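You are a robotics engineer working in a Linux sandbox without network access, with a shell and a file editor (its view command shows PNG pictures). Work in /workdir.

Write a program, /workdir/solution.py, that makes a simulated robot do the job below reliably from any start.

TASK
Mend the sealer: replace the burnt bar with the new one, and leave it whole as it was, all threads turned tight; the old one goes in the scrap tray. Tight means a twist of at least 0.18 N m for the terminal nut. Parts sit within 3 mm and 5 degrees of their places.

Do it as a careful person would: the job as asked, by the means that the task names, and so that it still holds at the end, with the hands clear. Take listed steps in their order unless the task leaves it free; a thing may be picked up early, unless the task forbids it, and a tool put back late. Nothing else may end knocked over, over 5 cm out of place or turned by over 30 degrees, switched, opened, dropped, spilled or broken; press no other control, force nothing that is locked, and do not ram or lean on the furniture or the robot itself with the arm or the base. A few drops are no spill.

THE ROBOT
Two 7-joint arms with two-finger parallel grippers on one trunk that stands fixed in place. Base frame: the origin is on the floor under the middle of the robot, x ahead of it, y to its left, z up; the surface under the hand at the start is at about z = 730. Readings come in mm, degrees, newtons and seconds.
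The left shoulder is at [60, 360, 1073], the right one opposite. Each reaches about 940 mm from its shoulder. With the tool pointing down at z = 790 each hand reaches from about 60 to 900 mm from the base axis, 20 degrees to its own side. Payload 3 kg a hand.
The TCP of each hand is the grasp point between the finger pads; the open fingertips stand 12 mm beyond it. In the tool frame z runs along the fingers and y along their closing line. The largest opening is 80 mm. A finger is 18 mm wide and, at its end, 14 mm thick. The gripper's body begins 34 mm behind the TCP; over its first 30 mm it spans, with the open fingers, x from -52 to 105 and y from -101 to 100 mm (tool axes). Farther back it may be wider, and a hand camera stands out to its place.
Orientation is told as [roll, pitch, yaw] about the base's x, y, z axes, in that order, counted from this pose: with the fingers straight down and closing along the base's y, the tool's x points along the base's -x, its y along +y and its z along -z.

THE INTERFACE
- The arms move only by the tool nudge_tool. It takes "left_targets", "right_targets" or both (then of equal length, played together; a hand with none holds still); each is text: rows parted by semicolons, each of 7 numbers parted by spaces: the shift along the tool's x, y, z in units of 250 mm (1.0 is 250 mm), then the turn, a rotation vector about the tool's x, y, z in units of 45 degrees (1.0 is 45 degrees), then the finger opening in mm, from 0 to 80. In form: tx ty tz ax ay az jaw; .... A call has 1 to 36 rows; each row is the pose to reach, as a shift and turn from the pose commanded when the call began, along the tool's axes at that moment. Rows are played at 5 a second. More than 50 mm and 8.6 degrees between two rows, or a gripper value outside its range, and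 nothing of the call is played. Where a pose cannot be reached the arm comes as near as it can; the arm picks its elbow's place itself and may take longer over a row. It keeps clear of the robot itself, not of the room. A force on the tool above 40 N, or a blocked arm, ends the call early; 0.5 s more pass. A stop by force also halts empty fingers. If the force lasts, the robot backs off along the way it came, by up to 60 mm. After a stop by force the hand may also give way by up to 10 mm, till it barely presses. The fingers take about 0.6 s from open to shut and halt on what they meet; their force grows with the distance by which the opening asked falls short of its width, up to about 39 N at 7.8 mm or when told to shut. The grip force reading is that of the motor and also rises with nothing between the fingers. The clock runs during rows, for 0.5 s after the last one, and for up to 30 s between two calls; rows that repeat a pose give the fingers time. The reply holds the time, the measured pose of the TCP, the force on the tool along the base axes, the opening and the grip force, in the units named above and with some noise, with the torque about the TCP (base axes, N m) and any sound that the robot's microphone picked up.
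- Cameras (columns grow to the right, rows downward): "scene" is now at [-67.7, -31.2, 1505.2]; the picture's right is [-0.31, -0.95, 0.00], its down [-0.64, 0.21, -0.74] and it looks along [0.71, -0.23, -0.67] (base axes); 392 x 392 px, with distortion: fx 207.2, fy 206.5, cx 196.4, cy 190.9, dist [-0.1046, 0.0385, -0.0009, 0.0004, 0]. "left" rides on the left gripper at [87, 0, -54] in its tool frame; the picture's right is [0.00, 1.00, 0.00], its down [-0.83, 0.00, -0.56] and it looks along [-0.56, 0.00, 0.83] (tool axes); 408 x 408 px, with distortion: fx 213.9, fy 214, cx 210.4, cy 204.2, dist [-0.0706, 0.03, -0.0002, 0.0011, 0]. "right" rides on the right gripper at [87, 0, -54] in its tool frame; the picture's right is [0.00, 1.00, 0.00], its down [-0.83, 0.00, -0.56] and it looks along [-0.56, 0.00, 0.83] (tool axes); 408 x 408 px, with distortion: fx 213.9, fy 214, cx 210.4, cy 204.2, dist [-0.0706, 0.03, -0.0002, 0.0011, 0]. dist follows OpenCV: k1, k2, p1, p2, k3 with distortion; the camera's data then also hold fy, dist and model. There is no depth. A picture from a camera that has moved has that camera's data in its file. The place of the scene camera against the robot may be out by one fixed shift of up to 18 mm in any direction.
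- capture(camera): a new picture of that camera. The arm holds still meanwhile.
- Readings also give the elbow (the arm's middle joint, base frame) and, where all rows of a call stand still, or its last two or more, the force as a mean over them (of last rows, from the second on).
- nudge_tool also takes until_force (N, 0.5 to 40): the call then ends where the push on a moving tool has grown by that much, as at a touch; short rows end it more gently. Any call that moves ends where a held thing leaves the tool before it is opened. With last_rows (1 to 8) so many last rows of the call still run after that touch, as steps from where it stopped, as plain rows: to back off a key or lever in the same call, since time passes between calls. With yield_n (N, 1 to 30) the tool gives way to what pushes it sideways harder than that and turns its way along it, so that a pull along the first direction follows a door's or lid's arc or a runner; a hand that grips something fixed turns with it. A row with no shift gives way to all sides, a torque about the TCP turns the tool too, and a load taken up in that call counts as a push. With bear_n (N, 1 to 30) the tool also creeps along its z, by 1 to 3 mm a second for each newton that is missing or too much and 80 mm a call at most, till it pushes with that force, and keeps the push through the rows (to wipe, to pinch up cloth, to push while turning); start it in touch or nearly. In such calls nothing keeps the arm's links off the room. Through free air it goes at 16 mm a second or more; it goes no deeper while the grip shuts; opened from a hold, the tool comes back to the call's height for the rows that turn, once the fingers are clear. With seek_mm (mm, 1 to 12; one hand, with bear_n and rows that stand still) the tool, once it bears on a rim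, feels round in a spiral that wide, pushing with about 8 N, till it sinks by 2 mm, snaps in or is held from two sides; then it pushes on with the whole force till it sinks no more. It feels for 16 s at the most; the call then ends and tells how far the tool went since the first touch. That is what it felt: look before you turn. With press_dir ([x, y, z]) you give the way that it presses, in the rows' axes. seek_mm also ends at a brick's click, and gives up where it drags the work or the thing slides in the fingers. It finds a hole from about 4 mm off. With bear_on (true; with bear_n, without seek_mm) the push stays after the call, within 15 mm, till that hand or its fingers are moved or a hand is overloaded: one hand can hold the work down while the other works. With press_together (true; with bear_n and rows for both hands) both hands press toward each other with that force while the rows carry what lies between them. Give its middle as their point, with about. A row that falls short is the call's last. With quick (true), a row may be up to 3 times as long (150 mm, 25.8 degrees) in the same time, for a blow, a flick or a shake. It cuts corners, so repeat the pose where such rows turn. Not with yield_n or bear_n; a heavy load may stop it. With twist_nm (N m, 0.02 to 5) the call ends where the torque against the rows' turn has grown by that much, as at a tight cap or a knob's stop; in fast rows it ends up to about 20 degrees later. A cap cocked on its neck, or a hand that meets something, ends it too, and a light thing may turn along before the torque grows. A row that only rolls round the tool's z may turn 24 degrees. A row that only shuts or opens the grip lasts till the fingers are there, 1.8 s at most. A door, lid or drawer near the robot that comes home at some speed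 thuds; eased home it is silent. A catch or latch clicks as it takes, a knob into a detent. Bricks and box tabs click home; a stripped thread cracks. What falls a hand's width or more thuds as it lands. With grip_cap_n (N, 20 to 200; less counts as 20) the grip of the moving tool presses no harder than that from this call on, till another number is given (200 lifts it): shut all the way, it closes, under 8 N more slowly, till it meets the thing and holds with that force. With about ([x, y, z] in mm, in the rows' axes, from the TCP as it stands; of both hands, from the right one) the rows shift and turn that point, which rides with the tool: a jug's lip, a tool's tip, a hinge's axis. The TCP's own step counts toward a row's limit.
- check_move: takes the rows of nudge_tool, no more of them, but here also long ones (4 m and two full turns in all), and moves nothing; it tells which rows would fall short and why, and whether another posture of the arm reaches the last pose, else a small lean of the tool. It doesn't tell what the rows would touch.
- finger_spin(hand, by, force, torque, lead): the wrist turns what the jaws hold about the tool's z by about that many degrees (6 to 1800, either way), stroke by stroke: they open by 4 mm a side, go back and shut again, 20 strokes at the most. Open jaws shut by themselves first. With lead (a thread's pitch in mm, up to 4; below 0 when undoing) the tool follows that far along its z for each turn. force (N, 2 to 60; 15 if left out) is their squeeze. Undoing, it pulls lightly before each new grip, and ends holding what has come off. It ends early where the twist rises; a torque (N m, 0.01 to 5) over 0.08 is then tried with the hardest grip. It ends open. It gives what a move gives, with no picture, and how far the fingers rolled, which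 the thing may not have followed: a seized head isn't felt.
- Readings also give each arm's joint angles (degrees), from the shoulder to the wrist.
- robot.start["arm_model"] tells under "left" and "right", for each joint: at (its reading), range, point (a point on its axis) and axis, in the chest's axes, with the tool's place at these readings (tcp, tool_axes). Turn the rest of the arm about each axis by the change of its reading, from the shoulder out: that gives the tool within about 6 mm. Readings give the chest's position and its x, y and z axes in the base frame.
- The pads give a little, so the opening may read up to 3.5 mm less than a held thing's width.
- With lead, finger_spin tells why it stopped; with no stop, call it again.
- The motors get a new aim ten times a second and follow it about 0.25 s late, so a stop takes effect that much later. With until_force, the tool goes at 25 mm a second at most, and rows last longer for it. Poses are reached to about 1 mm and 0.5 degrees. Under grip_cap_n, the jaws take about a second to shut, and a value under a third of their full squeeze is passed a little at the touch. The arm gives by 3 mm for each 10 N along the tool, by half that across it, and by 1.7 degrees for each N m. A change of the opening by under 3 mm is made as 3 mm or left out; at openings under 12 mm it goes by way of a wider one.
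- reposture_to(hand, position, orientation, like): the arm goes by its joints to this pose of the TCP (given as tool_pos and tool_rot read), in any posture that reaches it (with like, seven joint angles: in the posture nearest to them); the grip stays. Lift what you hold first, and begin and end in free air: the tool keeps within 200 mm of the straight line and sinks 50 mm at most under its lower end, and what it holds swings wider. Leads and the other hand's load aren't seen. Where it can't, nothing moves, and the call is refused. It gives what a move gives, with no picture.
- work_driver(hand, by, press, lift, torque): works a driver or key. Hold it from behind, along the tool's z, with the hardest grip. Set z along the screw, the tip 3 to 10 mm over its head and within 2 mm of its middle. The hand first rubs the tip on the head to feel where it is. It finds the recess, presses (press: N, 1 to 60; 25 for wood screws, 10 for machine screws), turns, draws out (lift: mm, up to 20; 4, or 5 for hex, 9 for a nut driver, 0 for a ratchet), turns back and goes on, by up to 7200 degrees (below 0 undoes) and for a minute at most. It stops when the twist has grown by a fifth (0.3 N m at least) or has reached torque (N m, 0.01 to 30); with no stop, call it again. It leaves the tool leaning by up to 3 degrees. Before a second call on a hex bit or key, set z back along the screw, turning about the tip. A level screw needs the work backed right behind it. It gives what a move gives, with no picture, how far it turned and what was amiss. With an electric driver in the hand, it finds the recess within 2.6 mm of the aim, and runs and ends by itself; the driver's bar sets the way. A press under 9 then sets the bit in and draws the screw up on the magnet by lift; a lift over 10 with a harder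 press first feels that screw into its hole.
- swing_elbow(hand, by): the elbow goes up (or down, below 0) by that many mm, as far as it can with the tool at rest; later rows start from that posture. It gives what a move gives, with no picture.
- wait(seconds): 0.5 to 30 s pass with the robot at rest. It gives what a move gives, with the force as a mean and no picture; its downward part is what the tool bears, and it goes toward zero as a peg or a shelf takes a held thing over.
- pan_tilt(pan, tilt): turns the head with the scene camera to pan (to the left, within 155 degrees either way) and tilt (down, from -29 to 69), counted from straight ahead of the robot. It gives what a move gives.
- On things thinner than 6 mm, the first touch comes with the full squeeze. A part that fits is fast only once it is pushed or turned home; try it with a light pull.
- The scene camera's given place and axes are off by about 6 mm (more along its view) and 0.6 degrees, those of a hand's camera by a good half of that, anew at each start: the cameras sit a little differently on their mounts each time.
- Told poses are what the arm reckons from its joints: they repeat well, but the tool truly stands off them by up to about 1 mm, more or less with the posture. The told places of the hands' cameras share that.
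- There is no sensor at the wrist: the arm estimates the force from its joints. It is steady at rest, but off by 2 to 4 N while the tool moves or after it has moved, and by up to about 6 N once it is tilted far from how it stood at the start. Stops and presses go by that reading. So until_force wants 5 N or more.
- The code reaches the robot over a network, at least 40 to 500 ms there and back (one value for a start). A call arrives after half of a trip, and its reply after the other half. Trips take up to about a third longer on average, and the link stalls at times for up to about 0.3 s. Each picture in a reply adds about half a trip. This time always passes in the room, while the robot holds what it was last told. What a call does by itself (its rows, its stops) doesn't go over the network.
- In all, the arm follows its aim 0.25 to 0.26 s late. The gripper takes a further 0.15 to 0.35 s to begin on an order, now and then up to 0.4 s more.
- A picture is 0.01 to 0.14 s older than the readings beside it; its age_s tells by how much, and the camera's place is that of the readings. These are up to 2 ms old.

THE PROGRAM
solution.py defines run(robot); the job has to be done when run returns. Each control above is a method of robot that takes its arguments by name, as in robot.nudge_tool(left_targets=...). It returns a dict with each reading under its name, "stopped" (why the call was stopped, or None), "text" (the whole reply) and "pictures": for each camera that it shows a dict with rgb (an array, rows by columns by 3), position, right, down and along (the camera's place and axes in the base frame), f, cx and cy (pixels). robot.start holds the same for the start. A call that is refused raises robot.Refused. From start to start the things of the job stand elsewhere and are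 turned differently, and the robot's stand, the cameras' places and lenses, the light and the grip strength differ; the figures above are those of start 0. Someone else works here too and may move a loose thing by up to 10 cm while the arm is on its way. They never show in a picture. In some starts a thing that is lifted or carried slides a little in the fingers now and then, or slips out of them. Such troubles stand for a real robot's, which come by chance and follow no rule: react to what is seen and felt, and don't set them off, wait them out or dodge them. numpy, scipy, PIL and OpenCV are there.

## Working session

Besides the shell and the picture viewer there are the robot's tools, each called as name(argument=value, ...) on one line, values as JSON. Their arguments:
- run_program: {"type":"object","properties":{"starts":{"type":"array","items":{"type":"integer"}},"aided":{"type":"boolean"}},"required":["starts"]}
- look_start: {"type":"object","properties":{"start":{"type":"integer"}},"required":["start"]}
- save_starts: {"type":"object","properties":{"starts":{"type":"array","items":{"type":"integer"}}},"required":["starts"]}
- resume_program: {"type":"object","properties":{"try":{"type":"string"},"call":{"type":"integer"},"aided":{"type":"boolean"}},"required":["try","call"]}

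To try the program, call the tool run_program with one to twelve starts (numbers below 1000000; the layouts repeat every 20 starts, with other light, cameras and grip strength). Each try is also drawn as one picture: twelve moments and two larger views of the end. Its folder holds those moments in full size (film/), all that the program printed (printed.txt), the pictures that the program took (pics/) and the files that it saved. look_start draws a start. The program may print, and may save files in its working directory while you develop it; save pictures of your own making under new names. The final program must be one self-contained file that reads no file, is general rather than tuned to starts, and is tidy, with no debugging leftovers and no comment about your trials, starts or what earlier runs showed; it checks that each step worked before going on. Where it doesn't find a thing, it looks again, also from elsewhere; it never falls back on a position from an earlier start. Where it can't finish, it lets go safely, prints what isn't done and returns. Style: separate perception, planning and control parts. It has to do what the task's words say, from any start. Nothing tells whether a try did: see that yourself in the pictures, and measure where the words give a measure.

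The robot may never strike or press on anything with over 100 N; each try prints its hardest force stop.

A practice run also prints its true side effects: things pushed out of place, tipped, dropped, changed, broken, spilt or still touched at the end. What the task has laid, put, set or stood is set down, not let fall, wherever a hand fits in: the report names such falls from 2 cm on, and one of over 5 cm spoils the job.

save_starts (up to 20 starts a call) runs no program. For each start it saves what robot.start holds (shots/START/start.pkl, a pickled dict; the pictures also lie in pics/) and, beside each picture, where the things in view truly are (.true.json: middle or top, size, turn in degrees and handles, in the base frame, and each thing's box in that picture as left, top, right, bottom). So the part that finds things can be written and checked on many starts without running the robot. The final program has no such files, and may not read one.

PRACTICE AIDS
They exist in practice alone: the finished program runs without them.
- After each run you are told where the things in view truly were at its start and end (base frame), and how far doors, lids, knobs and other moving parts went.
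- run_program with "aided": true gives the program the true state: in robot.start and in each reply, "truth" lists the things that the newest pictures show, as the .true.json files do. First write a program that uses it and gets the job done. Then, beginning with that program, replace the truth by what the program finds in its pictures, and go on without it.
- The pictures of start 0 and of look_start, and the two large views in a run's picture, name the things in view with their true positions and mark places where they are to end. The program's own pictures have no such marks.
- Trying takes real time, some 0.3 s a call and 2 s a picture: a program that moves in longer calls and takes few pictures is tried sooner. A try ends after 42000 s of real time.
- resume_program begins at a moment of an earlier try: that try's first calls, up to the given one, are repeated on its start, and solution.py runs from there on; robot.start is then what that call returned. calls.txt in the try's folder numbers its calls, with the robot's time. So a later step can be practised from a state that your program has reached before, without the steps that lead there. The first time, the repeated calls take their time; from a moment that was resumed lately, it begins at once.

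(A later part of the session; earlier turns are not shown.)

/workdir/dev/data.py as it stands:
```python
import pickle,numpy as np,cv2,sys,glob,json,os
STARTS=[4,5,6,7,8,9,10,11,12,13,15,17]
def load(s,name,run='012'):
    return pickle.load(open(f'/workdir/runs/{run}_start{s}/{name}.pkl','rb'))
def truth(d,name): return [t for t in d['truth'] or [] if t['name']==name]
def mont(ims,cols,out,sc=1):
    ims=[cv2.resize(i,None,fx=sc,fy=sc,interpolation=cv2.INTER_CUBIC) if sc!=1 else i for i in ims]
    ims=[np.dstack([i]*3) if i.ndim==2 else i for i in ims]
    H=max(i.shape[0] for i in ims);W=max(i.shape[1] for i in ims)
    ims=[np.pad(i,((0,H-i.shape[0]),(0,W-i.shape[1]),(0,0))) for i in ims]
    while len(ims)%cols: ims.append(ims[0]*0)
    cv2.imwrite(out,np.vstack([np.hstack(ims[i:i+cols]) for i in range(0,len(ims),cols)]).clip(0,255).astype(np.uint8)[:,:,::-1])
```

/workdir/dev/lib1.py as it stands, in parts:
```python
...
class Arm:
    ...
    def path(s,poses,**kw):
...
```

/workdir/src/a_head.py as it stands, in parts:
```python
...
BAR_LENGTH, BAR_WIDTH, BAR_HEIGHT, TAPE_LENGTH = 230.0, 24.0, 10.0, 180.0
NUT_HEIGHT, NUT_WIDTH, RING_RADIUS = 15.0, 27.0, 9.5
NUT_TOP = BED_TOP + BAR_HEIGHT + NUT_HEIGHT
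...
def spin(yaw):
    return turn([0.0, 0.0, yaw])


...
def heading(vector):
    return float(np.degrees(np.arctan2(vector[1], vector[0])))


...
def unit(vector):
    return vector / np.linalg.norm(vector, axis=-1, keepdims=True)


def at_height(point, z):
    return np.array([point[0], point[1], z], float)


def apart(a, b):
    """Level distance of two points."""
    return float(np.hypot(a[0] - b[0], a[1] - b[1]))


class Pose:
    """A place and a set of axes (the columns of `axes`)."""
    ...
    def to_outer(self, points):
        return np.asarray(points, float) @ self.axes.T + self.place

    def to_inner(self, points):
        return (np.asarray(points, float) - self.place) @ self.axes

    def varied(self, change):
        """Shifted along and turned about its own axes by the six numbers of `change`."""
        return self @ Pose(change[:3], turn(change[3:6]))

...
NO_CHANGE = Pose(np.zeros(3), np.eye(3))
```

View /workdir/v/a.png

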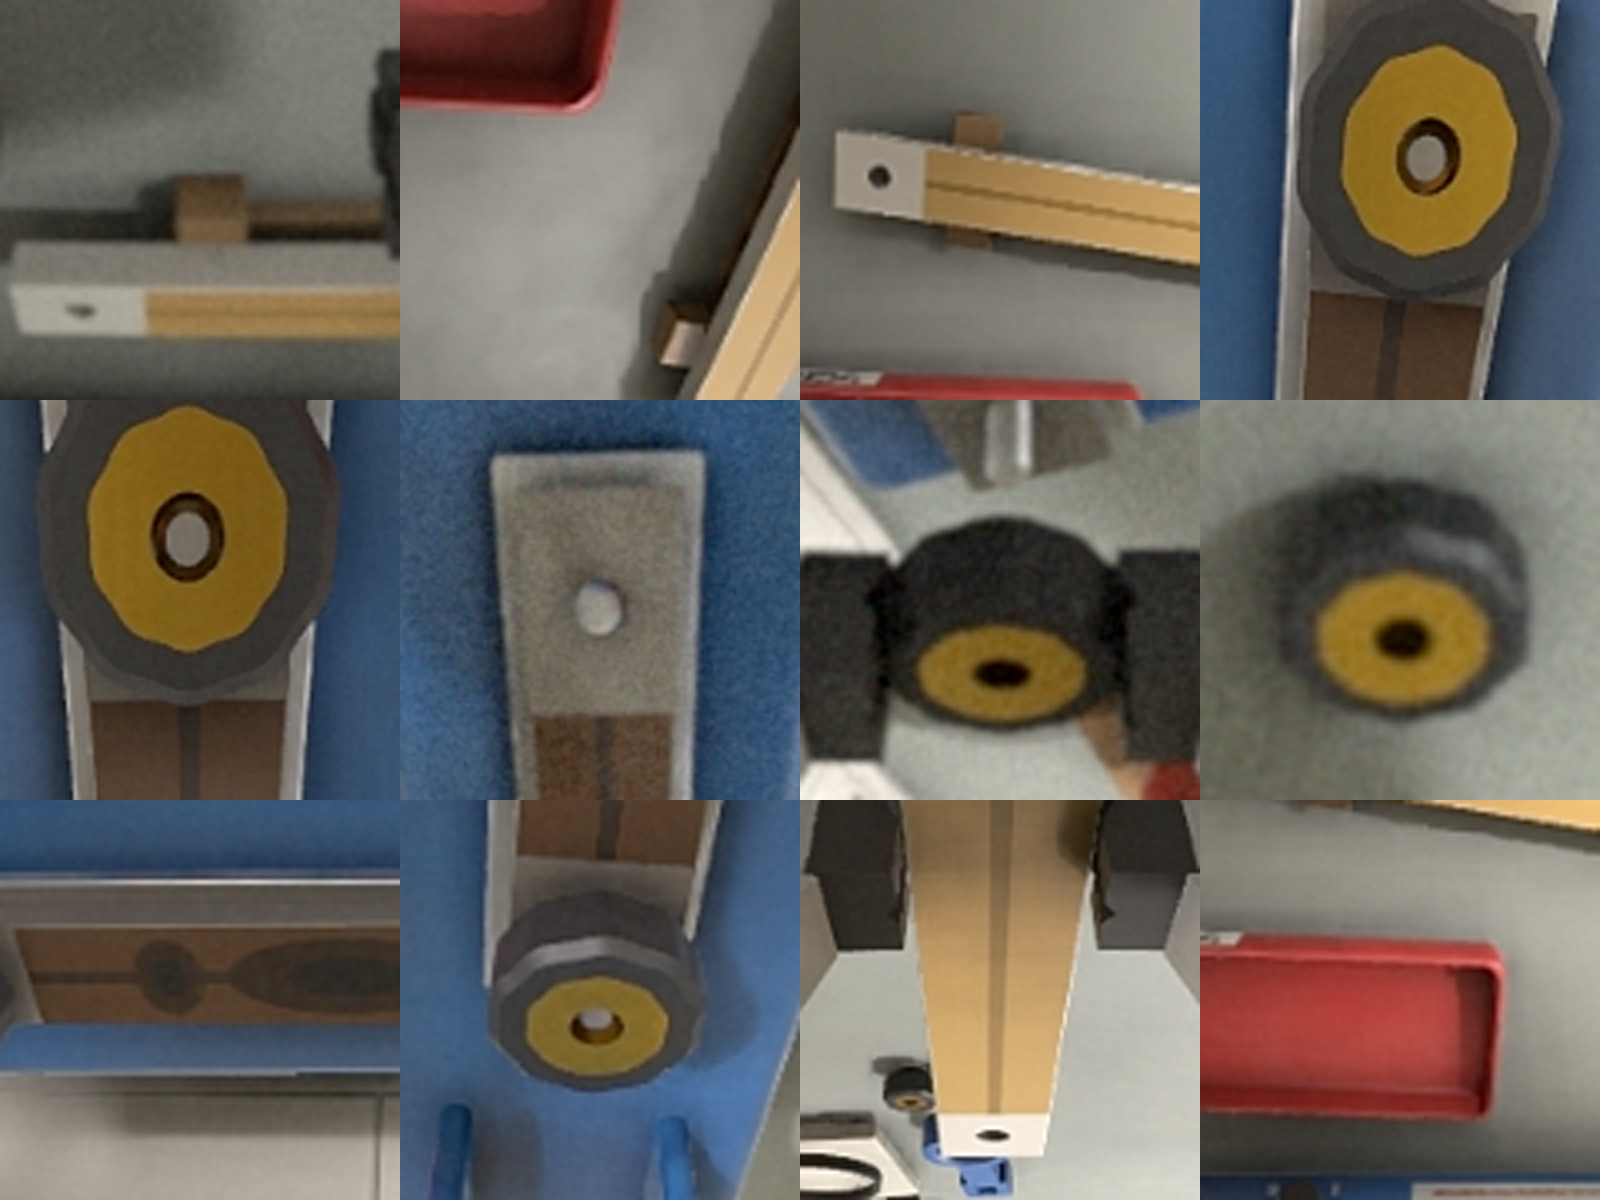

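```bash
cd /workdir && cat > src/b_perc.py <<'E'


# ============================================================================ perception

def white_balanced(rgb):
    """The picture as floats, scaled so that its commonest tint (the table's) is grey."""
    image = rgb.astype(np.float32)
    pixels = cv2.GaussianBlur(image, (0, 0), 1.5)[::4, ::4].reshape(-1, 3) + 4
    pixels = pixels[(pixels.min(1) > 20) & (pixels.max(1) < 250)]
    tints, grey = np.log(pixels / pixels[:, 1:2]), np.zeros(3)
    for spread in (0.5, 0.35, 0.25, 0.2):
        near = np.linalg.norm(tints - grey, axis=1) < spread
        if near.sum() > 50:
            grey = np.median(tints[near], axis=0)
    return image / np.exp(grey).astype(np.float32)


class View:
    """A picture, its colour maps, and the camera that took it."""

    def __init__(self, picture, correction=NO_CHANGE, tool=None, opening=80.0):
        axes = np.array([picture['right'], picture['down'], picture['along']], float).T
        self.told = Pose(picture['position'], Rotation.from_matrix(axes).as_matrix())
        self.camera = self.told @ correction
        self.tool = tool
        self.focal = np.array([picture['f'], picture.get('fy', picture['f'])], float)
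        self.centre = np.array([picture['cx'], picture['cy']], float)
        self.distortion = np.array(picture.get('dist', np.zeros(5)), float)
        colour = white_balanced(np.asarray(picture['rgb']))
        red, green, blue = np.moveaxis(colour, 2, 0)
        logs = np.log(cv2.GaussianBlur(colour, (0, 0), 0.8) + 4)
        self.maps = {
            'warm': red - blue, 'cool': blue - red, 'ruddy': red - green,
            'yellow': logs[..., 1] - logs[..., 2], 'red': logs[..., 0] - logs[..., 1],
            'blue': logs[..., 2] - logs[..., 0], 'light': logs.mean(2),
            'clear': self._clear_of_hand(colour.shape[:2], opening)}

    def _clear_of_hand(self, shape, opening):
        clear = np.ones(shape, np.float32)
        if self.tool is not None:
            gap = opening / 2
            for side in (-1, 1):
                finger = [(x, side * y, z) for x in (-12, 12) for y, z in
                          ((gap, 14), (gap + 17, 14), (gap, -14), (gap + 5, -40), (gap + 45, -40))]
                hull = cv2.convexHull(self.project(self.tool.to_outer(finger)).astype(np.int32))
                cv2.fillConvexPoly(clear, hull, 0)
            clear[int(self.project(self.tool.to_outer([[30.0, 0.0, -34.0]]))[0, 1]):] = 0
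        return clear

    def project(self, points, camera=None):
        local = (camera or self.camera).to_inner(points)
        x, y = np.moveaxis(np.clip(local[..., :2] / np.maximum(local[..., 2:], 1e-3), -9, 9), -1, 0)
        k1, k2, p1, p2, k3 = self.distortion
        r2 = x * x + y * y
        radial = 1 + r2 * (k1 + r2 * (k2 + r2 * k3))
        bent = np.stack([x * radial + 2 * p1 * x * y + p2 * (r2 + 2 * x * x),
                         y * radial + 2 * p2 * x * y + p1 * (r2 + 2 * y * y)], -1)
        return bent * self.focal + self.centre

    def pick(self, name, pixels, outside=0.0):
        pixels = np.asarray(pixels, float)
        return ndimage.map_coordinates(self.maps[name], [pixels[..., 1], pixels[..., 0]], order=1, cval=outside)

    def at(self, name, points):
        """A map's values where the given points of the room show; NaN where they don't."""
        pixels = self.project(points)
        return np.where(self.pick('clear', pixels) > 0.99, self.pick(name, pixels), np.nan)


class TopView:
    """A picture as it falls on the level plane at height z."""

    def __init__(self, view, z, around, reach, cell=2.0):
        steps = np.arange(-reach, reach + cell / 2, cell)
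        self.view, self.cell = view, cell
        self.points = np.stack(np.meshgrid(around[0] + steps, around[1] + steps, [z], indexing='ij'), -1)[:, :, 0]
        self.pixels = view.project(self.points)
        self.seen = view.pick('clear', self.pixels) > 0.99

    def __getitem__(self, name):
        return self.view.pick(name, self.pixels) * self.seen

    def offsets(self, reach):
        steps = np.arange(-int(reach / self.cell), int(reach / self.cell) + 1) * self.cell
        return np.meshgrid(steps, steps, indexing='ij')

    def response(self, values, inside, outside):
        """Mean of the values under one stencil less their mean under another."""
        stencil = inside / inside.sum() - outside / max(outside.sum(), 1)
        return cv2.filter2D(values.astype(np.float32), -1, stencil.astype(np.float32), borderType=cv2.BORDER_CONSTANT)

    def best_box(self, values, length, width, yaws=range(0, 180, 4), margin=10.0):
        """Pose and score of the box that holds most of the values and has least of them round it."""
        x, y = self.offsets(length / 2 + width / 2 + margin)
        best = (-np.inf, None)
        for yaw in yaws:
            c, s = np.cos(np.radians(yaw)), np.sin(np.radians(yaw))
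            beyond = np.maximum(abs(x * c + y * s) - length / 2, abs(y * c - x * s) - width / 2)
            score = self.response(values, beyond <= 0, (beyond > 0) & (beyond < margin))
            peak = np.unravel_index(np.argmax(score), score.shape)
            if score[peak] > best[0]:
                best = (float(score[peak]), Pose(self.points[peak], spin(yaw)))
        return best


def ramp(values, low, high):
    return np.clip((values - low) / (high - low), 0, 1)


def ring_outline(radius=RING_RADIUS):
    angles = np.radians(np.arange(0, 360, 10))
    outward = np.stack([np.cos(angles), np.sin(angles), 0 * angles], 1)
    return lambda eye: (outward * radius, outward)


def box_outline(length, width, depth=0.0, corner=2.0):
    """The silhouette of a box whose top is centred on the origin, seen from `eye`."""
    def outline(eye):
        points, outward = [], []
        for axis, half, span, count in ((0, length / 2, width, 12), (1, width / 2, length, 40)):
            for out in (np.eye(3)[axis], -np.eye(3)[axis]):
                run = np.linspace(corner - span / 2, span / 2 - corner, count)[:, None] * np.cross(UP, out)
                points.append(out * half + run - UP * depth * (eye @ out > half))
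                outward.append(np.tile(out, (count, 1)))
        return np.vstack(points), np.vstack(outward)
    return outline


class Edges:
    """Where a colour map falls most steeply near each point of an outline."""

    def __init__(self, view, name, outline, pose, reach):
        points, outward = outline(pose.to_inner(view.camera.place))
        pixels = view.project(pose.to_outer(points))
        along = unit(view.project(pose.to_outer(points + 0.2 * np.cross(UP, outward))) - pixels + 1e-9)
        across = along[:, ::-1] * [1, -1]
        across *= np.sign(((view.project(pose.to_outer(points + 0.2 * outward)) - pixels) * across).sum(1))[:, None]
        steps = np.arange(-reach - 2, reach + 2.1, 0.5)
        line = pixels[:, None] + steps[:, None] * across[:, None]
        visible = view.pick('clear', line).min(1) > 0.99
        profile = np.mean([view.pick(name, line + k * along[:, None]) for k in (-1, 0, 1)], 0)
        fall = -ndimage.gaussian_filter1d(profile, 2.0, axis=1, order=1, mode='nearest')[:, 3:-3]
        rows, peak = np.arange(len(points)), 1 + fall[:, 1:-1].argmax(1)
        before, here, after = (fall[rows, peak + k] for k in (-1, 0, 1))
        found = visible & (here >= before) & (here >= after) & (here > 0.6)
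        offset = steps[3:-3][peak] + 0.25 * (before - after) / np.minimum(before - 2 * here + after, -1e-6)
        self.view, self.expected = view, int(visible.sum())
        self.points, self.outward, self.across = points[found], outward[found], across[found]
        self.pixels = (pixels + offset[:, None] * across)[found]

    def misfit(self, pose, camera=None, growth=0.0):
        pixels = self.view.project(pose.to_outer(self.points + growth * self.outward), camera)
        return ((pixels - self.pixels) * self.across).sum(1)


def solve(misfit, slack, start=None, noise=0.4):
    """Robust least squares of pixel misfits. `slack` is how far each unknown may be from zero."""
    slack = np.asarray(slack, float)
    values = np.zeros(len(slack)) if start is None else start.copy()
    free = np.flatnonzero(slack)
    for tolerance in (4.0, 2.0, 1.0, 0.8, 0.8):
        base = misfit(values)
        slopes = np.stack([(misfit(values + 0.01 * np.eye(len(slack))[k]) - base) / 0.01 for k in free], 1)
        weights = 1 / (1 + (base / tolerance) ** 2) / noise ** 2
        normal = slopes.T * weights @ slopes + np.diag(slack[free] ** -2)
        values[free] -= np.linalg.solve(normal, slopes.T * weights @ base + values[free] / slack[free] ** 2)
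    return values


def fit_outline(views, name, outline, guess, slack, reaches=(7, 4, 2)):
    """Move a pose till its outline lies on the pictures' edges. Gives it with the share that fits."""
    change = np.zeros(7)
    for reach in reaches:
        edges = [Edges(view, name, outline, guess.varied(change), reach) for view in views]

        def misfit(values):
            return np.concatenate([each.misfit(guess.varied(values), growth=values[6]) for each in edges])
        change = solve(misfit, slack, change)
    expected = max(sum(each.expected for each in edges), 20)
    return guess.varied(change), float((abs(misfit(change)) < 1.0).sum() / expected)


def find_rings(view, z, around, reach):
    """Centres of the nuts' brass rings that show on the plane at height z, clearest first."""
    top = TopView(view, z, around, reach, cell=1.5)
    brass = ramp(top['yellow'], 0.3, 0.8) * ramp(top['red'], 0.8, 0.55)
    radius = np.hypot(*top.offsets(17))
    score = top.response(brass, radius < RING_RADIUS, (radius > RING_RADIUS + 2) & (radius < 15))
    peaks = (score == ndimage.maximum_filter(score, 15)) & (score > 0.3)
    return top.points[peaks][np.argsort(-score[peaks])]


def fit_ring(views, centre, height_slack=0.0):
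    pose, share = fit_outline(views, 'warm', ring_outline(), Pose(centre, np.eye(3)),
                              [5, 5, height_slack, 0, 0, 0, 0.3])
    return pose.place, share
E
cat > /tmp/t3.py <<'E'
import sys; sys.path.insert(0,'/workdir/dev')
from data import *
for f in 'a_head b_perc'.split(): exec(open(f'/workdir/src/{f}.py').read())
np.set_printoptions(precision=2,suppress=True,linewidth=170)
def V(s,n,corr=NO_CHANGE,run='012',op=80):
    d=load(s,n,run); return View(d['pic'],corr,Pose(d['p'],d['R']),op)
res={}
for s in STARTS:
    d=load(s,'survey'); T=sorted([np.array(t['centre']) for t in truth(d,'terminal nut')],key=lambda p:p[1])
    v=V(s,'survey'); c=find_rings(v,819,[600,-150],300)
    nuts=[at_height(min(c,key=lambda p:apart(p,t)),819) for t in T]
    views=[V(s,n) for n in 'v1 v2 v3 v4 v5 v6'.split()]
    x=np.zeros(12); slack=[6,6,6,1,1,1,20,20,20,20,0,.5]
    # first pass: own centre per view
    E=[]
    for v in views:
        for k,n in enumerate(nuts):
            cc=find_rings(v,819,n,30)
            if not len(cc): continue
            p,sh=fit_ring([v],cc[0],5)
            if sh>.6: E.append((k,Edges(v,'warm',ring_outline(),Pose(p,np.eye(3)),2)))
    def mis(x): return np.concatenate([e.misfit(Pose(nuts[k]+[x[6+2*k],x[7+2*k],x[10]],np.eye(3)),e.view.told.varied(x),x[11]) for k,e in E])
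    x=solve(mis,slack); x=solve(mis,slack,x)
    N=[nuts[k]+[x[6+2*k],x[7+2*k],0] for k in range(2)]
    print(s,len(c),len(E),'corr',x[:6],'r',round(x[11],2),'rms %.2f'%mis(x).std(),'err',(N[0]-T[0])[:2],(N[1]-T[1])[:2],'sp %.2f'%apart(*N))
    corr=NO_CHANGE.varied(x); out=[]
    for k,e in E:
        e.view.camera=e.view.told@corr; p,sh=fit_ring([e.view],N[k]); out.append((p-N[k])[:2])
    print('    ',np.array(out).T.round(1).tolist())
    res[s]=(x[:6],N)
pickle.dump(res,open('/tmp/cal.pkl','wb'))
E
time python3 /tmp/t3.py
```

```text
4 3 7 corr [-3.57 -2.   -0.21 -0.41  0.13  0.13] r -0.72 rms 0.27 err [-0.1  -0.19] [-0.19  0.14] sp 200.33
     [[0.2, 0.0, -0.0, -0.0, 0.0, -0.1, 0.1], [0.1, -0.0, 0.1, -0.1, 0.0, -0.1, -0.2]]
5 2 8 corr [-3.5   0.9   2.14  0.    0.   -0.04] r -0.57 rms 0.39 err [-0.18 -0.05] [-0.11  0.68] sp 200.73
     [[0.2, 0.1, -0.1, 0.2, 0.0, 0.1, -0.1, 0.1], [-0.0, 0.0, 0.0, 0.3, -0.1, 0.2, -0.1, -0.4]]
6 3 8 corr [ 0.37  0.68  3.21 -0.08  0.04 -0.01] r -0.64 rms 0.48 err [ 0.58 -0.32] [0.86 0.05] sp 200.36
     [[0.5, 0.5, -0.2, 0.1, 0.1, -0.0, -0.1, 0.2], [-0.2, 0.1, 0.2, -0.2, -0.1, -0.4, -0.0, -0.7]]
7 2 8 corr [ 0.13  1.67 10.06 -0.47 -0.12  0.36] r -0.69 rms 0.27 err [-0.69  0.65] [-0.97  0.48] sp 199.84
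     [[0.0, 0.1, -0.0, -0.0, 0.1, -0.0, 0.0, 0.1], [-0.3, 0.2, -0.0, 0.1, 0.0, -0.0, 0.0, -0.1]]
8 3 8 corr [-2.05  0.03  2.04  0.43 -0.   -0.06] r -0.66 rms 0.81 err [-0.57 -0.33] [-0.11 -0.39] sp 199.94
     [[0.1, -0.0, -0.1, 0.9, -0.0, 0.1, -0.0, -0.0], [-0.3, 0.2, -0.0, -1.1, 0.0, 0.0, -0.0, -0.1]]
9 2 8 corr [ 2.17 -0.5  -5.74 -0.07  0.13  0.39] r -0.7 rms 0.26 err [ 0.76 -0.31] [ 0.98 -0.45] sp 199.86
     [[0.3, 0.1, -0.0, -0.1, -0.0, -0.0, -0.0, 0.1], [-0.1, 0.1, 0.1, -0.0, 0.0, -0.1, -0.1, -0.2]]
10 2 8 corr [-3.06 -0.99  6.89  0.09 -0.08  0.11] r -0.64 rms 0.37 err [-0.27  0.92] [-0.46  0.75] sp 199.83
     [[-0.4, -0.3, 0.1, -0.1, -0.0, -0.0, 0.1, -0.2], [0.2, -0.2, -0.0, 0.1, -0.0, 0.3, -0.1, 0.3]]
11 2 8 corr [-1.13 -1.52 -0.35  0.08 -0.05 -0.  ] r -0.58 rms 0.39 err [ 0.04 -1.23] [-0.04 -0.34] sp 200.89
     [[0.2, 0.1, -0.1, 0.1, 0.1, 0.0, -0.1, 0.2], [0.0, 0.0, 0.1, -0.2, -0.1, -0.0, -0.1, -0.4]]
12 3 8 corr [ 2.2  -2.23 -2.11 -0.14  0.31  0.26] r -0.67 rms 0.95 err [-0.08 -0.3 ] [0.09 0.2 ] sp 200.50
     [[0.0, 0.2, -0.1, -0.3, 0.1, 0.0, -0.0, 0.0], [0.1, -0.1, 0.0, -1.5, -0.0, 0.0, -0.1, -0.3]]
13 3 8 corr [-1.89  0.29  7.97 -0.11  0.04  0.17] r -0.68 rms 0.25 err [ 0.39 -0.71] [ 0.56 -0.41] sp 200.30
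     [[0.0, 0.0, -0.0, 0.0, 0.0, 0.0, -0.0, 0.0], [0.1, -0.0, 0.1, -0.1, -0.0, -0.1, -0.0, -0.0]]
15 3 8 corr [-1.62 -4.65  2.18  0.09  0.41 -0.25] r -0.67 rms 0.26 err [0.51 0.48] [0.09 0.77] sp 200.29
     [[-0.1, -0.1, -0.0, 0.8, 0.0, 0.1, -0.0, 0.1], [0.1, -0.1, 0.1, -1.3, 0.0, -0.1, -0.0, 0.1]]
17 1 10 corr [-4.11 -3.18 -6.26 -0.2   0.4  -0.2 ] r -0.57 rms 0.26 err [  0.17 199.73] [ 0.17 -0.27] sp 0.00
     [[-0.1, -0.1, 0.1, 0.1, -0.1, -0.1, 0.1, 0.1, -0.3, -0.3], [-0.0, -0.0, -0.0, -0.0, -0.0, -0.0, 0.1, 0.1, 0.1, 0.1]]
real	0m3.495s
user	0m3.521s
sys	0m0.148s
```

```bash
cd /workdir && sed -i 's/NUT_HEIGHT, NUT_WIDTH, RING_RADIUS = 15.0, 27.0, 9.5/NUT_HEIGHT, NUT_WIDTH, RING_RADIUS = 15.0, 27.0, 8.85/' src/a_head.py && cat > dev/common.py <<'E'
import sys; sys.path.insert(0,'/workdir/dev')
from data import *
for f in sorted(glob.glob('/workdir/src/[a-e]_*.py')): exec(compile(open(f).read(),f,'exec'))
np.set_printoptions(precision=2,suppress=True,linewidth=170)
def V(s,n,corr=NO_CHANGE,run='012',op=80):
    d=load(s,n,run); v=View(d['pic'],corr,Pose(d['p'],d['R']),op); v.rgb=d['pic']['rgb']; return v
def draw(v,name,outline,pose,sc=2,reach=2):
    im=cv2.resize((255*(v.rgb/255.)**.7).astype(np.uint8),None,fx=sc,fy=sc,interpolation=cv2.INTER_CUBIC)
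    im[cv2.resize(v.maps['clear'],None,fx=sc,fy=sc)<.5,2]=160
    e=Edges(v,name,outline,pose,reach); m=e.misfit(pose)
    for p in v.project(pose.to_outer(outline(pose.to_inner(v.camera.place))[0])): cv2.circle(im,tuple(((p+.5)*sc-.5).round().astype(int).tolist()),1,(255,0,0),-1)
    for p,r in zip(e.pixels,m): cv2.circle(im,tuple(((p+.5)*sc-.5).round().astype(int).tolist()),1,(0,255,0) if abs(r)<1 else (255,255,0),-1)
    return im
E
cat > /tmp/t4.py <<'E'
exec(open('/workdir/dev/common.py').read())
cal=pickle.load(open('/tmp/cal.pkl','rb')); ims=[]
for s in STARTS[:-1]:
    x,N=cal[s]; corr=NO_CHANGE.varied(x); S=Pose(at_height((N[0]+N[1])/2,794),spin(heading(N[1]-N[0])))
    o=[]
    for n,end in (('v2',1),('v6',-1),('v3',-1),('v5',1)):
        v=V(s,n,corr); ol=box_outline(240,32,4)
        e=Edges(v,'cool',ol,S,8); 
        e=Edges(v,'warm',ol,S,6)
        # offsets in mm per side
        m=e.misfit(S); k=(e.misfit(S,growth=.1)-m)/.1; mm=-m/k
        sel=[(e.outward[:,0]*end>.5),(e.outward[:,1]>.5)&(e.points[:,0]*end>40),(e.outward[:,1]<-.5)&(e.points[:,0]*end>40)]
        o+=[np.median(mm[q]) if q.any() else np.nan for q in sel]
        if s in (4,8,11) and n in('v2','v6'): ims.append(draw(v,'warm',ol,S,reach=4))
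    print(s,np.array(o))
mont(ims[:4],2,'/workdir/v/a.png')
E
python3 /tmp/t4.py
```

```text
4 [ 0.06  0.07 -1.05 -0.63 -0.13  0.25  2.84  0.25  3.1   3.7  -0.1   0.03]
5 [  nan  0.51 -0.31   nan  0.42  0.31  2.1   0.19  0.04  2.69  0.21  0.52]
6 [  nan  0.44 -1.73   nan  0.44  0.68  2.91 -0.13 -1.38  2.46  0.25  0.47]
7 [  nan -0.1  -0.06   nan -0.04 -0.05  2.73  0.   -0.07  2.28  0.02 -0.09]
8 [ 0.44  1.14 -2.48   nan  0.59  0.84  1.74  0.47 -1.82  2.32  0.67  0.73]
9 [ 0.08 -0.27 -0.49  0.51 -0.01  0.31  3.32  0.09  0.01  1.99 -0.16  0.05]
10 [  nan  0.41 -1.53   nan  0.26  0.47  3.04  0.08 -1.63  3.17  0.13  0.35]
11 [0.6  0.4  0.17 0.37 0.38 0.45 2.95 0.26 0.2  2.76 0.17 0.3 ]
12 [ 0.45 -0.34 -1.75  1.18 -0.41 -0.81  3.13 -0.4  -0.53  3.16 -0.18 -0.58]
13 [  nan  0.09 -0.47   nan  0.2   0.07  3.19 -0.12 -1.63  2.49  0.09 -0.13]
15 [ 0.29  0.15 -1.76 -0.7   0.32 -0.01  4.4  -0.14 -1.37  4.08  0.01  0.32]
```

View /workdir/v/a.png

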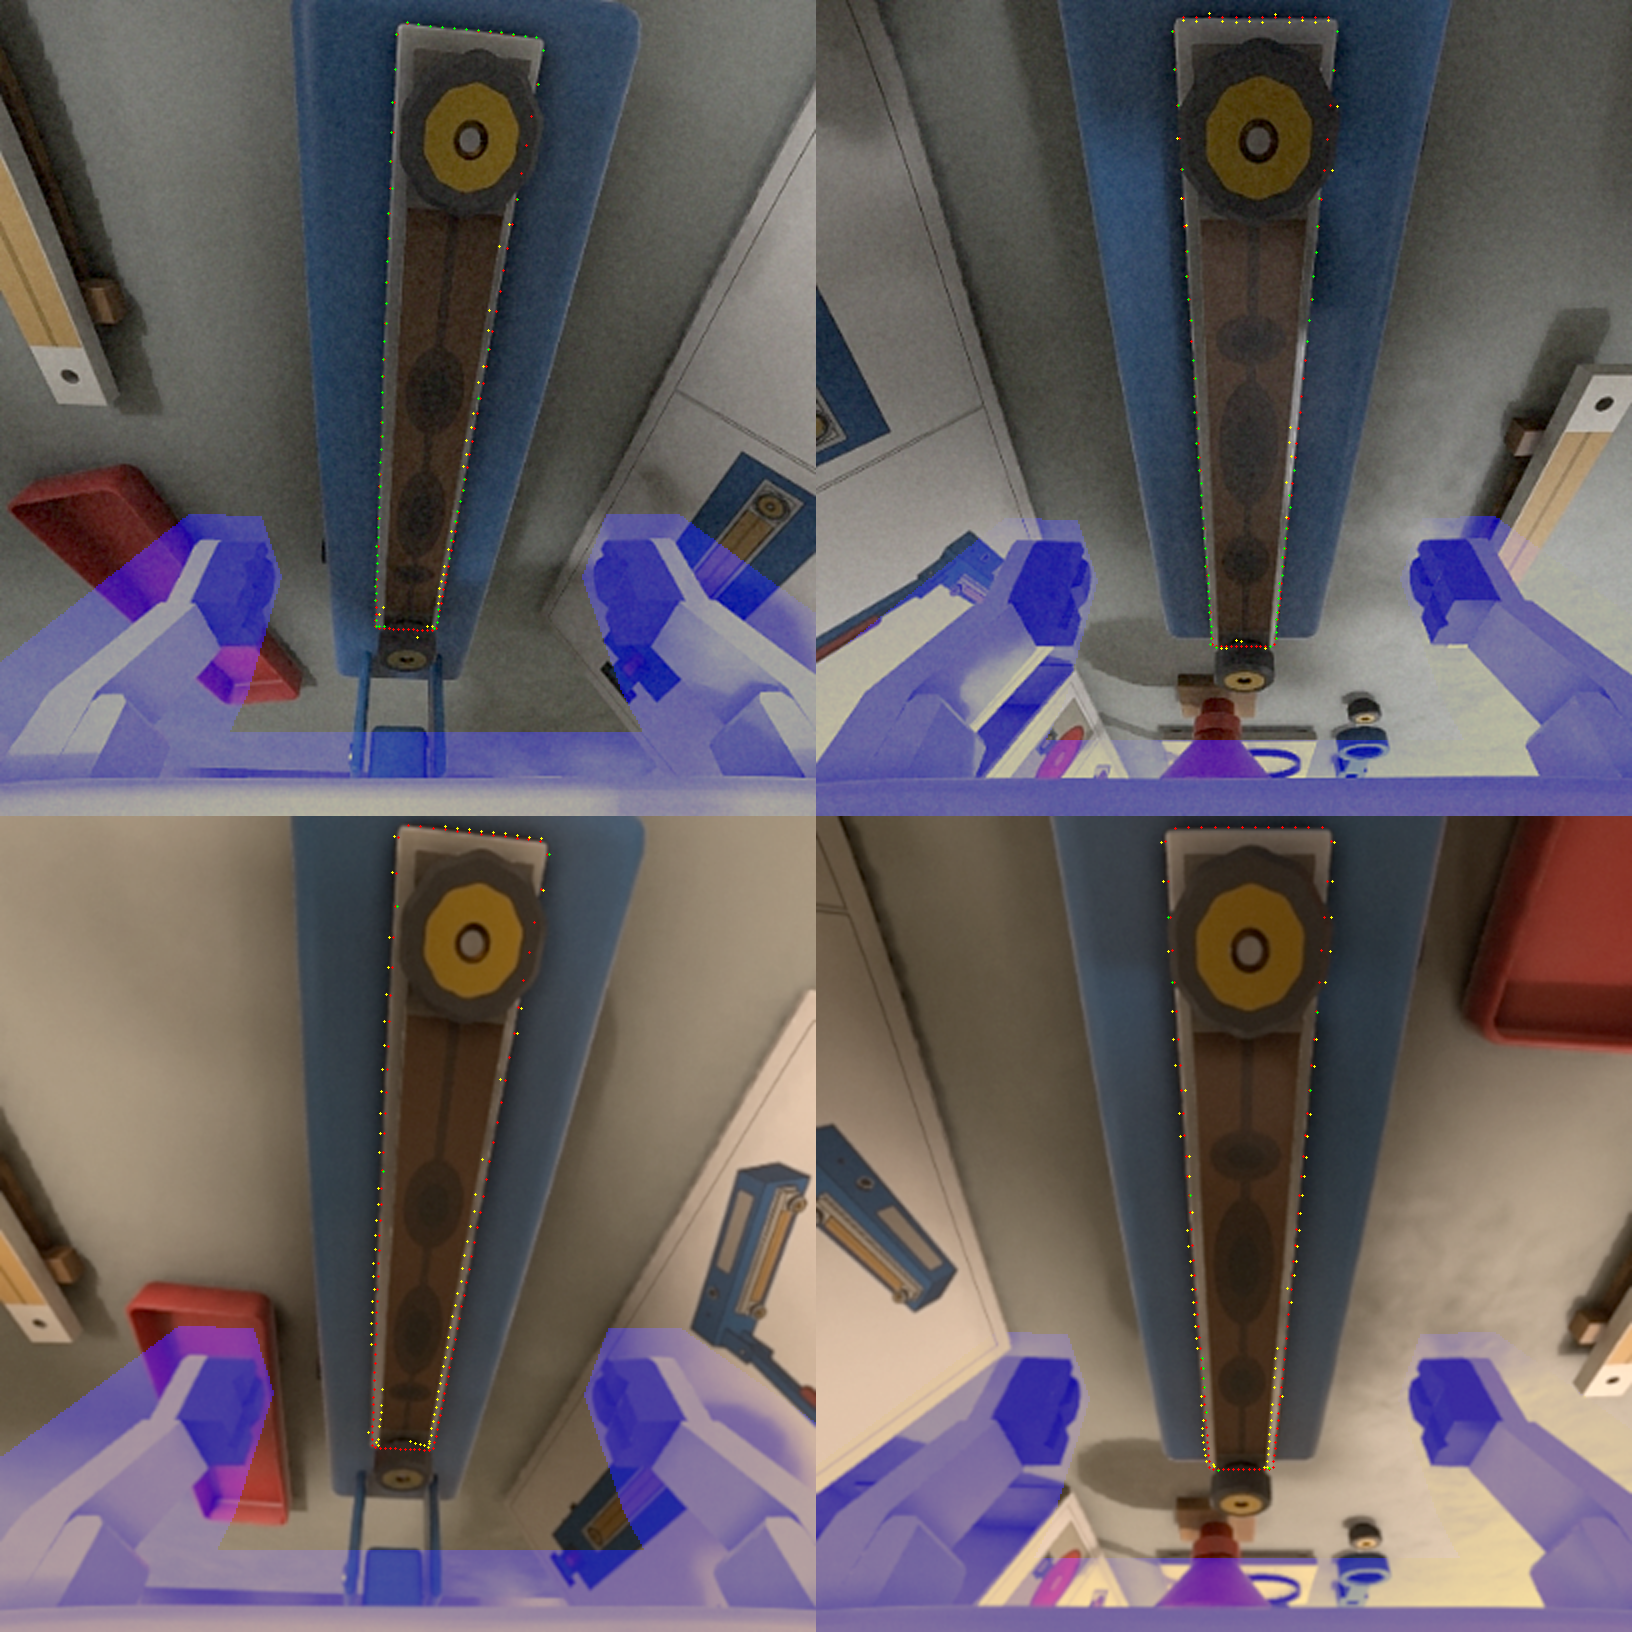

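```bash
cd /workdir && python3 - <<'E'
import pickle
st=pickle.load(open('shots/0/start.pkl','rb'))
m=st['arm_model']['right']
print(type(m)); print(m)
E
head -5 runs/010_start0/calls.txt | cut -c1-400; grep -h "joint" runs/00*/printed.txt runs/01*/printed.txt | cut -c1-260 | head -20
```

```text
<class 'dict'>
{'at': [0.57, -11.55, -0.54, 138.47, -0.15, 53.05, 0.13], 'range': [[-164.0, 164.0], [-99.0, 99.0], [-164.0, 164.0], [6.0, 174.0], [-164.0, 164.0], [-33.0, 179.0], [-209.0, 119.0]], 'point': [[60.0, -360.0, 0.0], [60.0, -360.0, 0.0], [-3.2, -360.6, 309.6], [77.6, -360.6, 326.1], [434.1, -360.0, 161.4], [434.1, -360.0, 161.4], [522.2, -359.9, 54.4]], 'axis': [[0.0, 0.0, 1.0], [-0.0099, 1.0, 0.0], [-0.2001, -0.002, 0.9798], [-0.0007, 1.0, 0.0019], [0.7994, 0.0017, -0.6007], [-0.0023, 1.0, -0.0003], [0.0004, -0.0003, -1.0]], 'slides': [False, False, False, False, False, False, False], 'tcp': [522.2, -359.9, -45.6], 'tool_axes': [[-1.0, 0.0, -0.0004], [0.0, 1.0, -0.0003], [0.0004, -0.0003, -1.0]]}
1 2.2 s nudge_tool
2 4.9 s nudge_tool
3 8.4 s nudge_tool
4 9.3 s nudge_tool
5 10.6 s nudge_tool
left_joint angles: [17.3, -25.8, -8.4, 148.0, -4.1, 57.6, 12.0]
right_joint angles: [0.6, -11.5, -0.5, 138.5, -0.1, 53.1, 0.1]
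left joints allow a turn about the tool's z of: [270.0, -160.0]
left_joint angles: [17.3, -25.7, -8.2, 147.9, -4.2, 57.6, 12.3]
right_joint angles: [6.8, 31.3, 3.8, 107.5, -3.1, 41.2, 102.3]
right joints allow a turn about the tool's z of: [50.0, -340.0]
    X ["right joints allow a turn about the tool's z of: [20.0, -350.0]"]
dict_keys(['stopped', 'text', 'time_s', 'left_tool_pos', 'left_tool_rot', 'left_force', 'left_mean force', 'left_ft_torque', 'left_width', 'left_finger_force', 'left_joint angles', 'left_elbow', 'right_tool_pos', 'right_tool_rot', 'right_force', 'right_mean fo
    X ['right hand out of reach, approached as far as the arm can: row 1 (row 1: joint 7 at its end (1 is at the shoulder); short by 0.0 mm and 3.0 degrees)']
    X ['right hand out of reach, approached as far as the arm can: row 1 (row 1: joint 7 at its end (1 is at the shoulder); short by 0.0 mm and 3.0 degrees)']
    X ['right hand out of reach, approached as far as the arm can: row 1 (row 1: joint 7 at its end (1 is at the shoulder); short by 0.0 mm and 5.0 degrees)']
    X ['right hand out of reach, approached as far as the arm can: row 1 (row 1: joint 7 at its end (1 is at the shoulder); short by 0.0 mm and 3.0 degrees)']
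    X ['right hand out of reach, approached as far as the arm can: row 1 (row 1: joint 7 at its end (1 is at the shoulder); short by 0.0 mm and 4.0 degrees)']
    X ['right hand out of reach, approached as far as the arm can: row 1 (row 1: joint 7 at its end (1 is at the shoulder); short by 0.0 mm and 4.0 degrees)']
    X ['right hand out of reach, approached as far as the arm can: row 1 (row 1: joint 7 at its end (1 is at the shoulder); short by 0.0 mm and 3.0 degrees)']
```

```bash
cd /workdir && grep -h "the comm" runs/*/printed.txt | cut -c1-600 | sort | uniq -c | sort -rn | head -8; grep -h "" runs/011_start0/printed.txt | cut -c1-220 | head -40; cat runs/010_start0/printed.txt | cut -c1-200 | tail -50
```

```text
      1 (3, 0) [690.7 -45.3 834.8]  t 246.7 p [691.1, -45.3, 833.2] r [-0.2, 0.1, 89.9] F [-0.3, -0.9, 0.6] T [0.07, -0.13, 0.04] w 25.8 38.7 stopped in row 6 (right hand): the force on the tool changed by as much as was asked; the commanded pose now lies on the row's line, as far along as the tool got
      1 (2, 0) [688.7 -44.8 834.9]  t 242.7 p [689.0, -44.6, 833.2] r [0.3, -0.1, 89.9] F [-0.2, -1.0, 0.1] T [0.11, 0.01, 0.06] w 25.8 38.7 stopped in row 6 (right hand): the force on the tool changed by as much as was asked; the commanded pose now lies on the row's line, as far along as the tool got
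      1 (1, 0) [688.4 -45.2 834.3]  t 238.6 p [688.7, -45.2, 833.3] r [-0.2, 0.1, 89.9] F [0.3, 0.4, 1.2] T [0.01, 0.24, 0.06] w 25.8 38.7 stopped in row 7 (right hand): the force on the tool changed by as much as was asked; the commanded pose now lies on the row's line, as far along as the tool got
      1 (0, 2) [687.1 -43.  834.8]  t 255.1 p [687.4, -43.0, 833.4] r [-0.2, 0.1, 90.4] F [0.7, -0.6, 0.5] T [-0.13, 0.22, 0.16] w 25.8 38.7 stopped in row 6 (right hand): the force on the tool changed by as much as was asked; the commanded pose now lies on the row's line, as far along as the tool got
      1 (0, 1) [687.2 -44.2 835. ]  t 251.1 p [687.1, -43.8, 832.7] r [0.3, -0.1, 89.9] F [0.5, -0.4, 1.4] T [-0.04, 0.11, 0.07] w 25.8 38.6 stopped in row 7 (right hand): the force on the tool changed by as much as was asked; the commanded pose now lies on the row's line, as far along as the tool got
      1 (0, 0) [687.3 -44.4 834.4]  t 234.5 p [687.2, -45.1, 826.1] r [0.1, -0.1, 90.3] F [-0.2, -1.1, 3.1] T [0.11, 0.15, 0.15] w 25.8 38.5 stopped in row 10 (right hand): the force on the tool changed by as much as was asked; the commanded pose now lies on the row's line, as far along as the tool got
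      1 (0, 0) [687.1 -45.1 835. ]  t 267.4 p [687.2, -45.1, 832.3] r [-0.2, 0.1, 89.9] F [-1.1, 1.7, 0.8] T [-0.23, 0.0, 0.1] w 25.8 38.2 stopped in row 7 (right hand): the force on the tool changed by as much as was asked; the commanded pose now lies on the row's line, as far along as the tool got
      1 (0, -3) [687.9 -48.3 835.5]  t 263.0 p [687.8, -48.4, 833.1] r [0.3, -0.1, 89.9] F [-0.6, -0.4, 1.7] T [-0.16, -0.02, 0.09] w 25.8 38.2 stopped in row 6 (right hand): the force on the tool changed by as much as was asked; the commanded pose now lies on the row's line, as far along as the tool got
(0, 0, 0) 3 [ 688.  -159.9  833.2] [0.2, 0.1, 90.1]  t 246.5 p [688.7, -160.5, 814.9] r [0.3, 0.1, 90.1] F [1.0, -0.1, 1.6] T [0.02, 0.0, 0.23] w 23.5 39.0 
    T burnt bar [689.0, -145.0, 806.0] -90.0 0 [801.0, 811.0] 
    T bag sealer [685.0, -181.0, 788.0] -90.0 0 [730.0, 846.0] 
(0.7, 0, 0) 0 [ 688.8 -160.5  832.7] [0.3, 0.1, 90.1]  t 253.4 p [688.8, -160.3, 815.5] r [0.2, 0.1, 90.1] F [0.1, -0.4, 0.4] T [-0.08, 0.05, 0.11] w 23.5 39.1 
    T burnt bar [689.0, -145.0, 806.0] -90.0 0 [801.0, 811.0] 
    T bag sealer [685.0, -181.0, 788.0] -90.0 0 [730.0, 846.0] 
(0, 0.8, 0) 3 [ 687.8 -160.1  832.6] [0.2, 0.1, 90.1]  t 263.1 p [688.3, -159.9, 815.1] r [0.2, 0.1, 90.1] F [-1.3, 0.8, 0.4] T [-0.18, 0.01, 0.08] w 23.5 38.9 
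    T burnt bar [688.0, -144.0, 806.0] -90.0 0 [801.0, 811.0] 
    T bag sealer [685.0, -181.0, 788.0] -90.0 0 [730.0, 846.0] 
(-1.3, 0, 0) 3 [ 687.1 -160.9  832.9] [0.3, 0.1, 90.1]  t 273.0 p [687.3, -159.7, 814.9] r [0.3, 0.1, 90.0] F [1.4, 1.2, -0.8] T [-0.18, 0.3, 0.25] w 23.5 39.2 
    T burnt bar [687.0, -144.0, 806.0] -90.0 0 [801.0, 811.0] 
    T bag sealer [685.0, -181.0, 788.0] -90.0 0 [730.0, 846.0] 
(0.6, 0, 0.35) 3 [ 688.9 -160.7  833.2] [0.3, 0.1, 90.5]  t 280.6 p [688.5, -160.6, 829.9] r [0.3, 0.1, 90.5] F [-0.2, 1.0, -1.3] T [0.1, 0.08, -0.04] w 23.5 39.3 stopped in row 6 (right hand): the force on the tool chan
    T burnt bar [688.0, -145.0, 821.0] -90.0 0 [816.0, 826.0] 
    T bag sealer [685.0, -181.0, 788.0] -90.0 0 [730.0, 846.0] 
(1, 0, -0.6) 3 [ 690.1 -160.3  832.8] [0.3, 0.2, 89.7]  t 289.6 p [689.6, -160.9, 818.9] r [0.4, -0.6, 89.2] F [0.7, 0.2, -0.2] T [-0.12, 0.03, 0.2] w 23.5 38.7 stopped in row 17 (right hand): the force on the tool chang
    T burnt bar [690.0, -145.0, 812.0] -91.0 6 [795.0, 829.0] 
    T bag sealer [685.0, -181.0, 788.0] -90.0 0 [730.0, 846.0] 
(0, 0, 0) 3 [ 687.8 -160.2  833.5] [0.2, 0.8, 89.8]  t 299.3 p [687.9, -160.4, 815.7] r [0.2, 0.8, 90.3] F [1.6, -0.3, -0.3] T [0.14, 0.38, 0.15] w 23.5 39.5 
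    T burnt bar [688.0, -145.0, 808.0] -90.0 5 [794.0, 822.0] 
    T bag sealer [685.0, -181.0, 788.0] -90.0 0 [730.0, 846.0] 
str t 20.6 p [688.0, -45.1, 820.1] r [-0.1, 0.1, 70.0] F [-0.2, -1.0, 1.4] T [0.13, 0.01, 0.03] w 26.9 38.6 
str t 28.9 p [687.7, -45.3, 821.3] r [0.0, 0.2, 70.0] F [0.2, -1.5, -0.8] T [-0.02, 0.28, 0.11] w 26.9 39.0 
str t 37.0 p [687.9, -45.1, 821.2] r [-0.2, 0.1, 69.9] F [0.8, 0.4, 0.6] T [-0.06, 0.24, 0.0] w 26.2 38.4 
str t 45.0 p [687.8, -45.1, 821.8] r [-0.2, 0.1, 70.1] F [-1.0, 2.7, -0.5] T [-0.14, -0.02, 0.07] w 26.5 39.0 
str t 53.1 p [687.7, -45.6, 823.3] r [0.3, 0.0, 69.7] F [-3.5, -0.6, 0.9] T [-0.2, 0.19, -0.07] w 26.9 38.8 
str t 61.1 p [687.6, -45.0, 823.6] r [-0.1, 0.0, 70.3] F [0.5, -0.4, 0.5] T [-0.18, 0.19, -0.06] w 27.2 38.7 
str t 69.2 p [687.7, -45.0, 823.9] r [-0.1, -0.3, 69.9] F [-1.1, 0.4, 0.1] T [-0.14, -0.05, 0.09] w 26.9 38.8 
str t 77.4 p [688.6, -45.1, 824.9] r [-0.1, -0.1, 70.1] F [-3.1, -0.1, 0.4] T [0.09, -0.16, -0.02] w 26.2 39.1 
    T terminal nut [688.0, -45.0, 818.0] 105.0 0 [810.0, 825.0] 
    T terminal nut [688.0, -245.0, 811.0] -90.0 0 [804.0, 819.0] 
    T bag sealer [685.0, -181.0, 788.0] -90.0 0 [730.0, 846.0] 
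 t 79.6 p [688.2, -44.8, 845.2] r [-0.1, -0.1, 69.9] F [0.3, -0.2, -1.3] T [0.05, 0.28, -0.23] w 26.2 38.6 
    T terminal nut [688.0, -45.0, 838.0] 105.0 0 [830.0, 845.0] 
    T terminal nut [688.0, -245.0, 811.0] -90.0 0 [804.0, 819.0] 
    T bag sealer [685.0, -181.0, 788.0] -90.0 0 [730.0, 846.0] 
park t 86.8 p [409.8, -99.4, 746.3] r [-0.1, 0.2, -0.1] F [-0.2, -0.5, 1.3] T [-0.06, 0.05, 0.24] w 25.8 39.1 stopped in row 10 (right hand): the force on the tool changed by as much as was asked
    T terminal nut [410.0, -99.0, 737.0] 36.0 0 [730.0, 745.0] 
    T terminal nut [688.0, -245.0, 811.0] -90.0 0 [804.0, 819.0] 
str t 108.0 p [688.5, -245.3, 819.9] r [-0.1, -0.2, -51.9] F [1.6, 0.2, 3.8] T [-0.05, 0.46, 0.0] w 26.9 38.7 
str t 119.8 p [688.4, -245.3, 820.2] r [0.0, 0.0, -51.9] F [-1.8, -0.4, 1.5] T [-0.05, -0.1, 0.01] w 27.2 38.9 
str t 131.2 p [688.1, -244.9, 820.4] r [-0.1, -0.1, -52.2] F [0.8, -1.0, 0.7] T [0.14, 0.13, 0.01] w 27.2 39.4 
str t 142.5 p [688.3, -245.3, 820.7] r [-0.1, 0.0, -52.2] F [0.5, -1.0, 0.6] T [0.09, 0.11, 0.18] w 27.2 38.8 
str t 153.5 p [688.1, -245.1, 822.8] r [0.1, -0.2, -51.8] F [-0.5, 1.0, 2.6] T [-0.21, 0.18, 0.02] w 27.2 38.6 
str t 164.6 p [688.3, -245.2, 821.9] r [-0.1, -0.1, -52.1] F [0.5, 0.2, 0.6] T [-0.05, 0.04, 0.14] w 27.2 39.3 
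str t 175.8 p [688.3, -245.4, 822.4] r [0.0, 0.3, -52.1] F [0.3, 0.1, 1.3] T [-0.22, 0.28, 0.1] w 27.2 38.5 
str t 186.9 p [688.8, -245.6, 823.8] r [0.2, 0.2, -51.9] F [2.9, -1.1, -1.1] T [-0.06, 0.05, -0.09] w 27.2 39.3 
str t 197.9 p [688.1, -245.2, 824.7] r [0.1, 0.0, -52.0] F [0.2, -0.7, 1.8] T [-0.03, 0.03, 0.01] w 27.2 39.0 
str t 209.2 p [687.5, -244.4, 824.0] r [-0.1, -0.3, -52.1] F [0.4, 0.2, 0.5] T [-0.13, 0.18, 0.09] w 27.2 39.1 
str t 212.2 p [687.4, -244.5, 825.1] r [-0.1, -0.1, -52.0] F [0.1, 1.4, 1.7] T [-0.15, 0.16, 0.12] w 26.2 39.1 
    T terminal nut [410.0, -99.0, 737.0] 36.0 0 [730.0, 745.0] 
    T terminal nut [688.0, -245.0, 817.0] 19.0 0 [810.0, 825.0] 
    T bag sealer [685.0, -181.0, 788.0] -90.0 0 [730.0, 846.0] 
 t 214.4 p [687.7, -245.1, 844.9] r [-0.1, -0.1, -52.0] F [0.3, -1.5, 0.1] T [-0.04, 0.21, 0.05] w 26.2 38.8 
    T terminal nut [410.0, -99.0, 737.0] 36.0 0 [730.0, 745.0] 
    T terminal nut [688.0, -246.0, 837.0] 18.0 0 [830.0, 845.0] 
    T bag sealer [685.0, -181.0, 788.0] -90.0 0 [730.0, 846.0] 
park t 221.4 p [410.1, -179.1, 745.1] r [0.1, -0.1, 0.0] F [-1.2, 0.5, 1.9] T [0.03, -0.05, 0.16] w 26.2 39.3 stopped in row 11 (right hand): the force on the tool changed by as much as was asked
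    T terminal nut [410.0, -99.0, 737.0] 36.0 0 [730.0, 745.0] 
    T terminal nut [411.0, -180.0, 737.0] 70.0 0 [730.0, 745.0] 
grip t 233.3 p [688.2, -160.3, 808.1] r [0.3, 0.1, 90.1] F [-1.0, 1.7, 3.0] T [-0.4, 0.35, -0.03] w 23.5 38.8 
lift t 237.2 p [687.4, -160.5, 840.2] r [0.2, 0.1, 90.1] F [0.7, 0.1, -1.8] T [-0.02, 0.27, 0.04] w 23.5 38.6 
    T burnt bar [687.0, -145.0, 831.0] -90.0 0 [826.0, 836.0] 
    T bag sealer [685.0, -181.0, 788.0] -90.0 0 [730.0, 846.0] 
```

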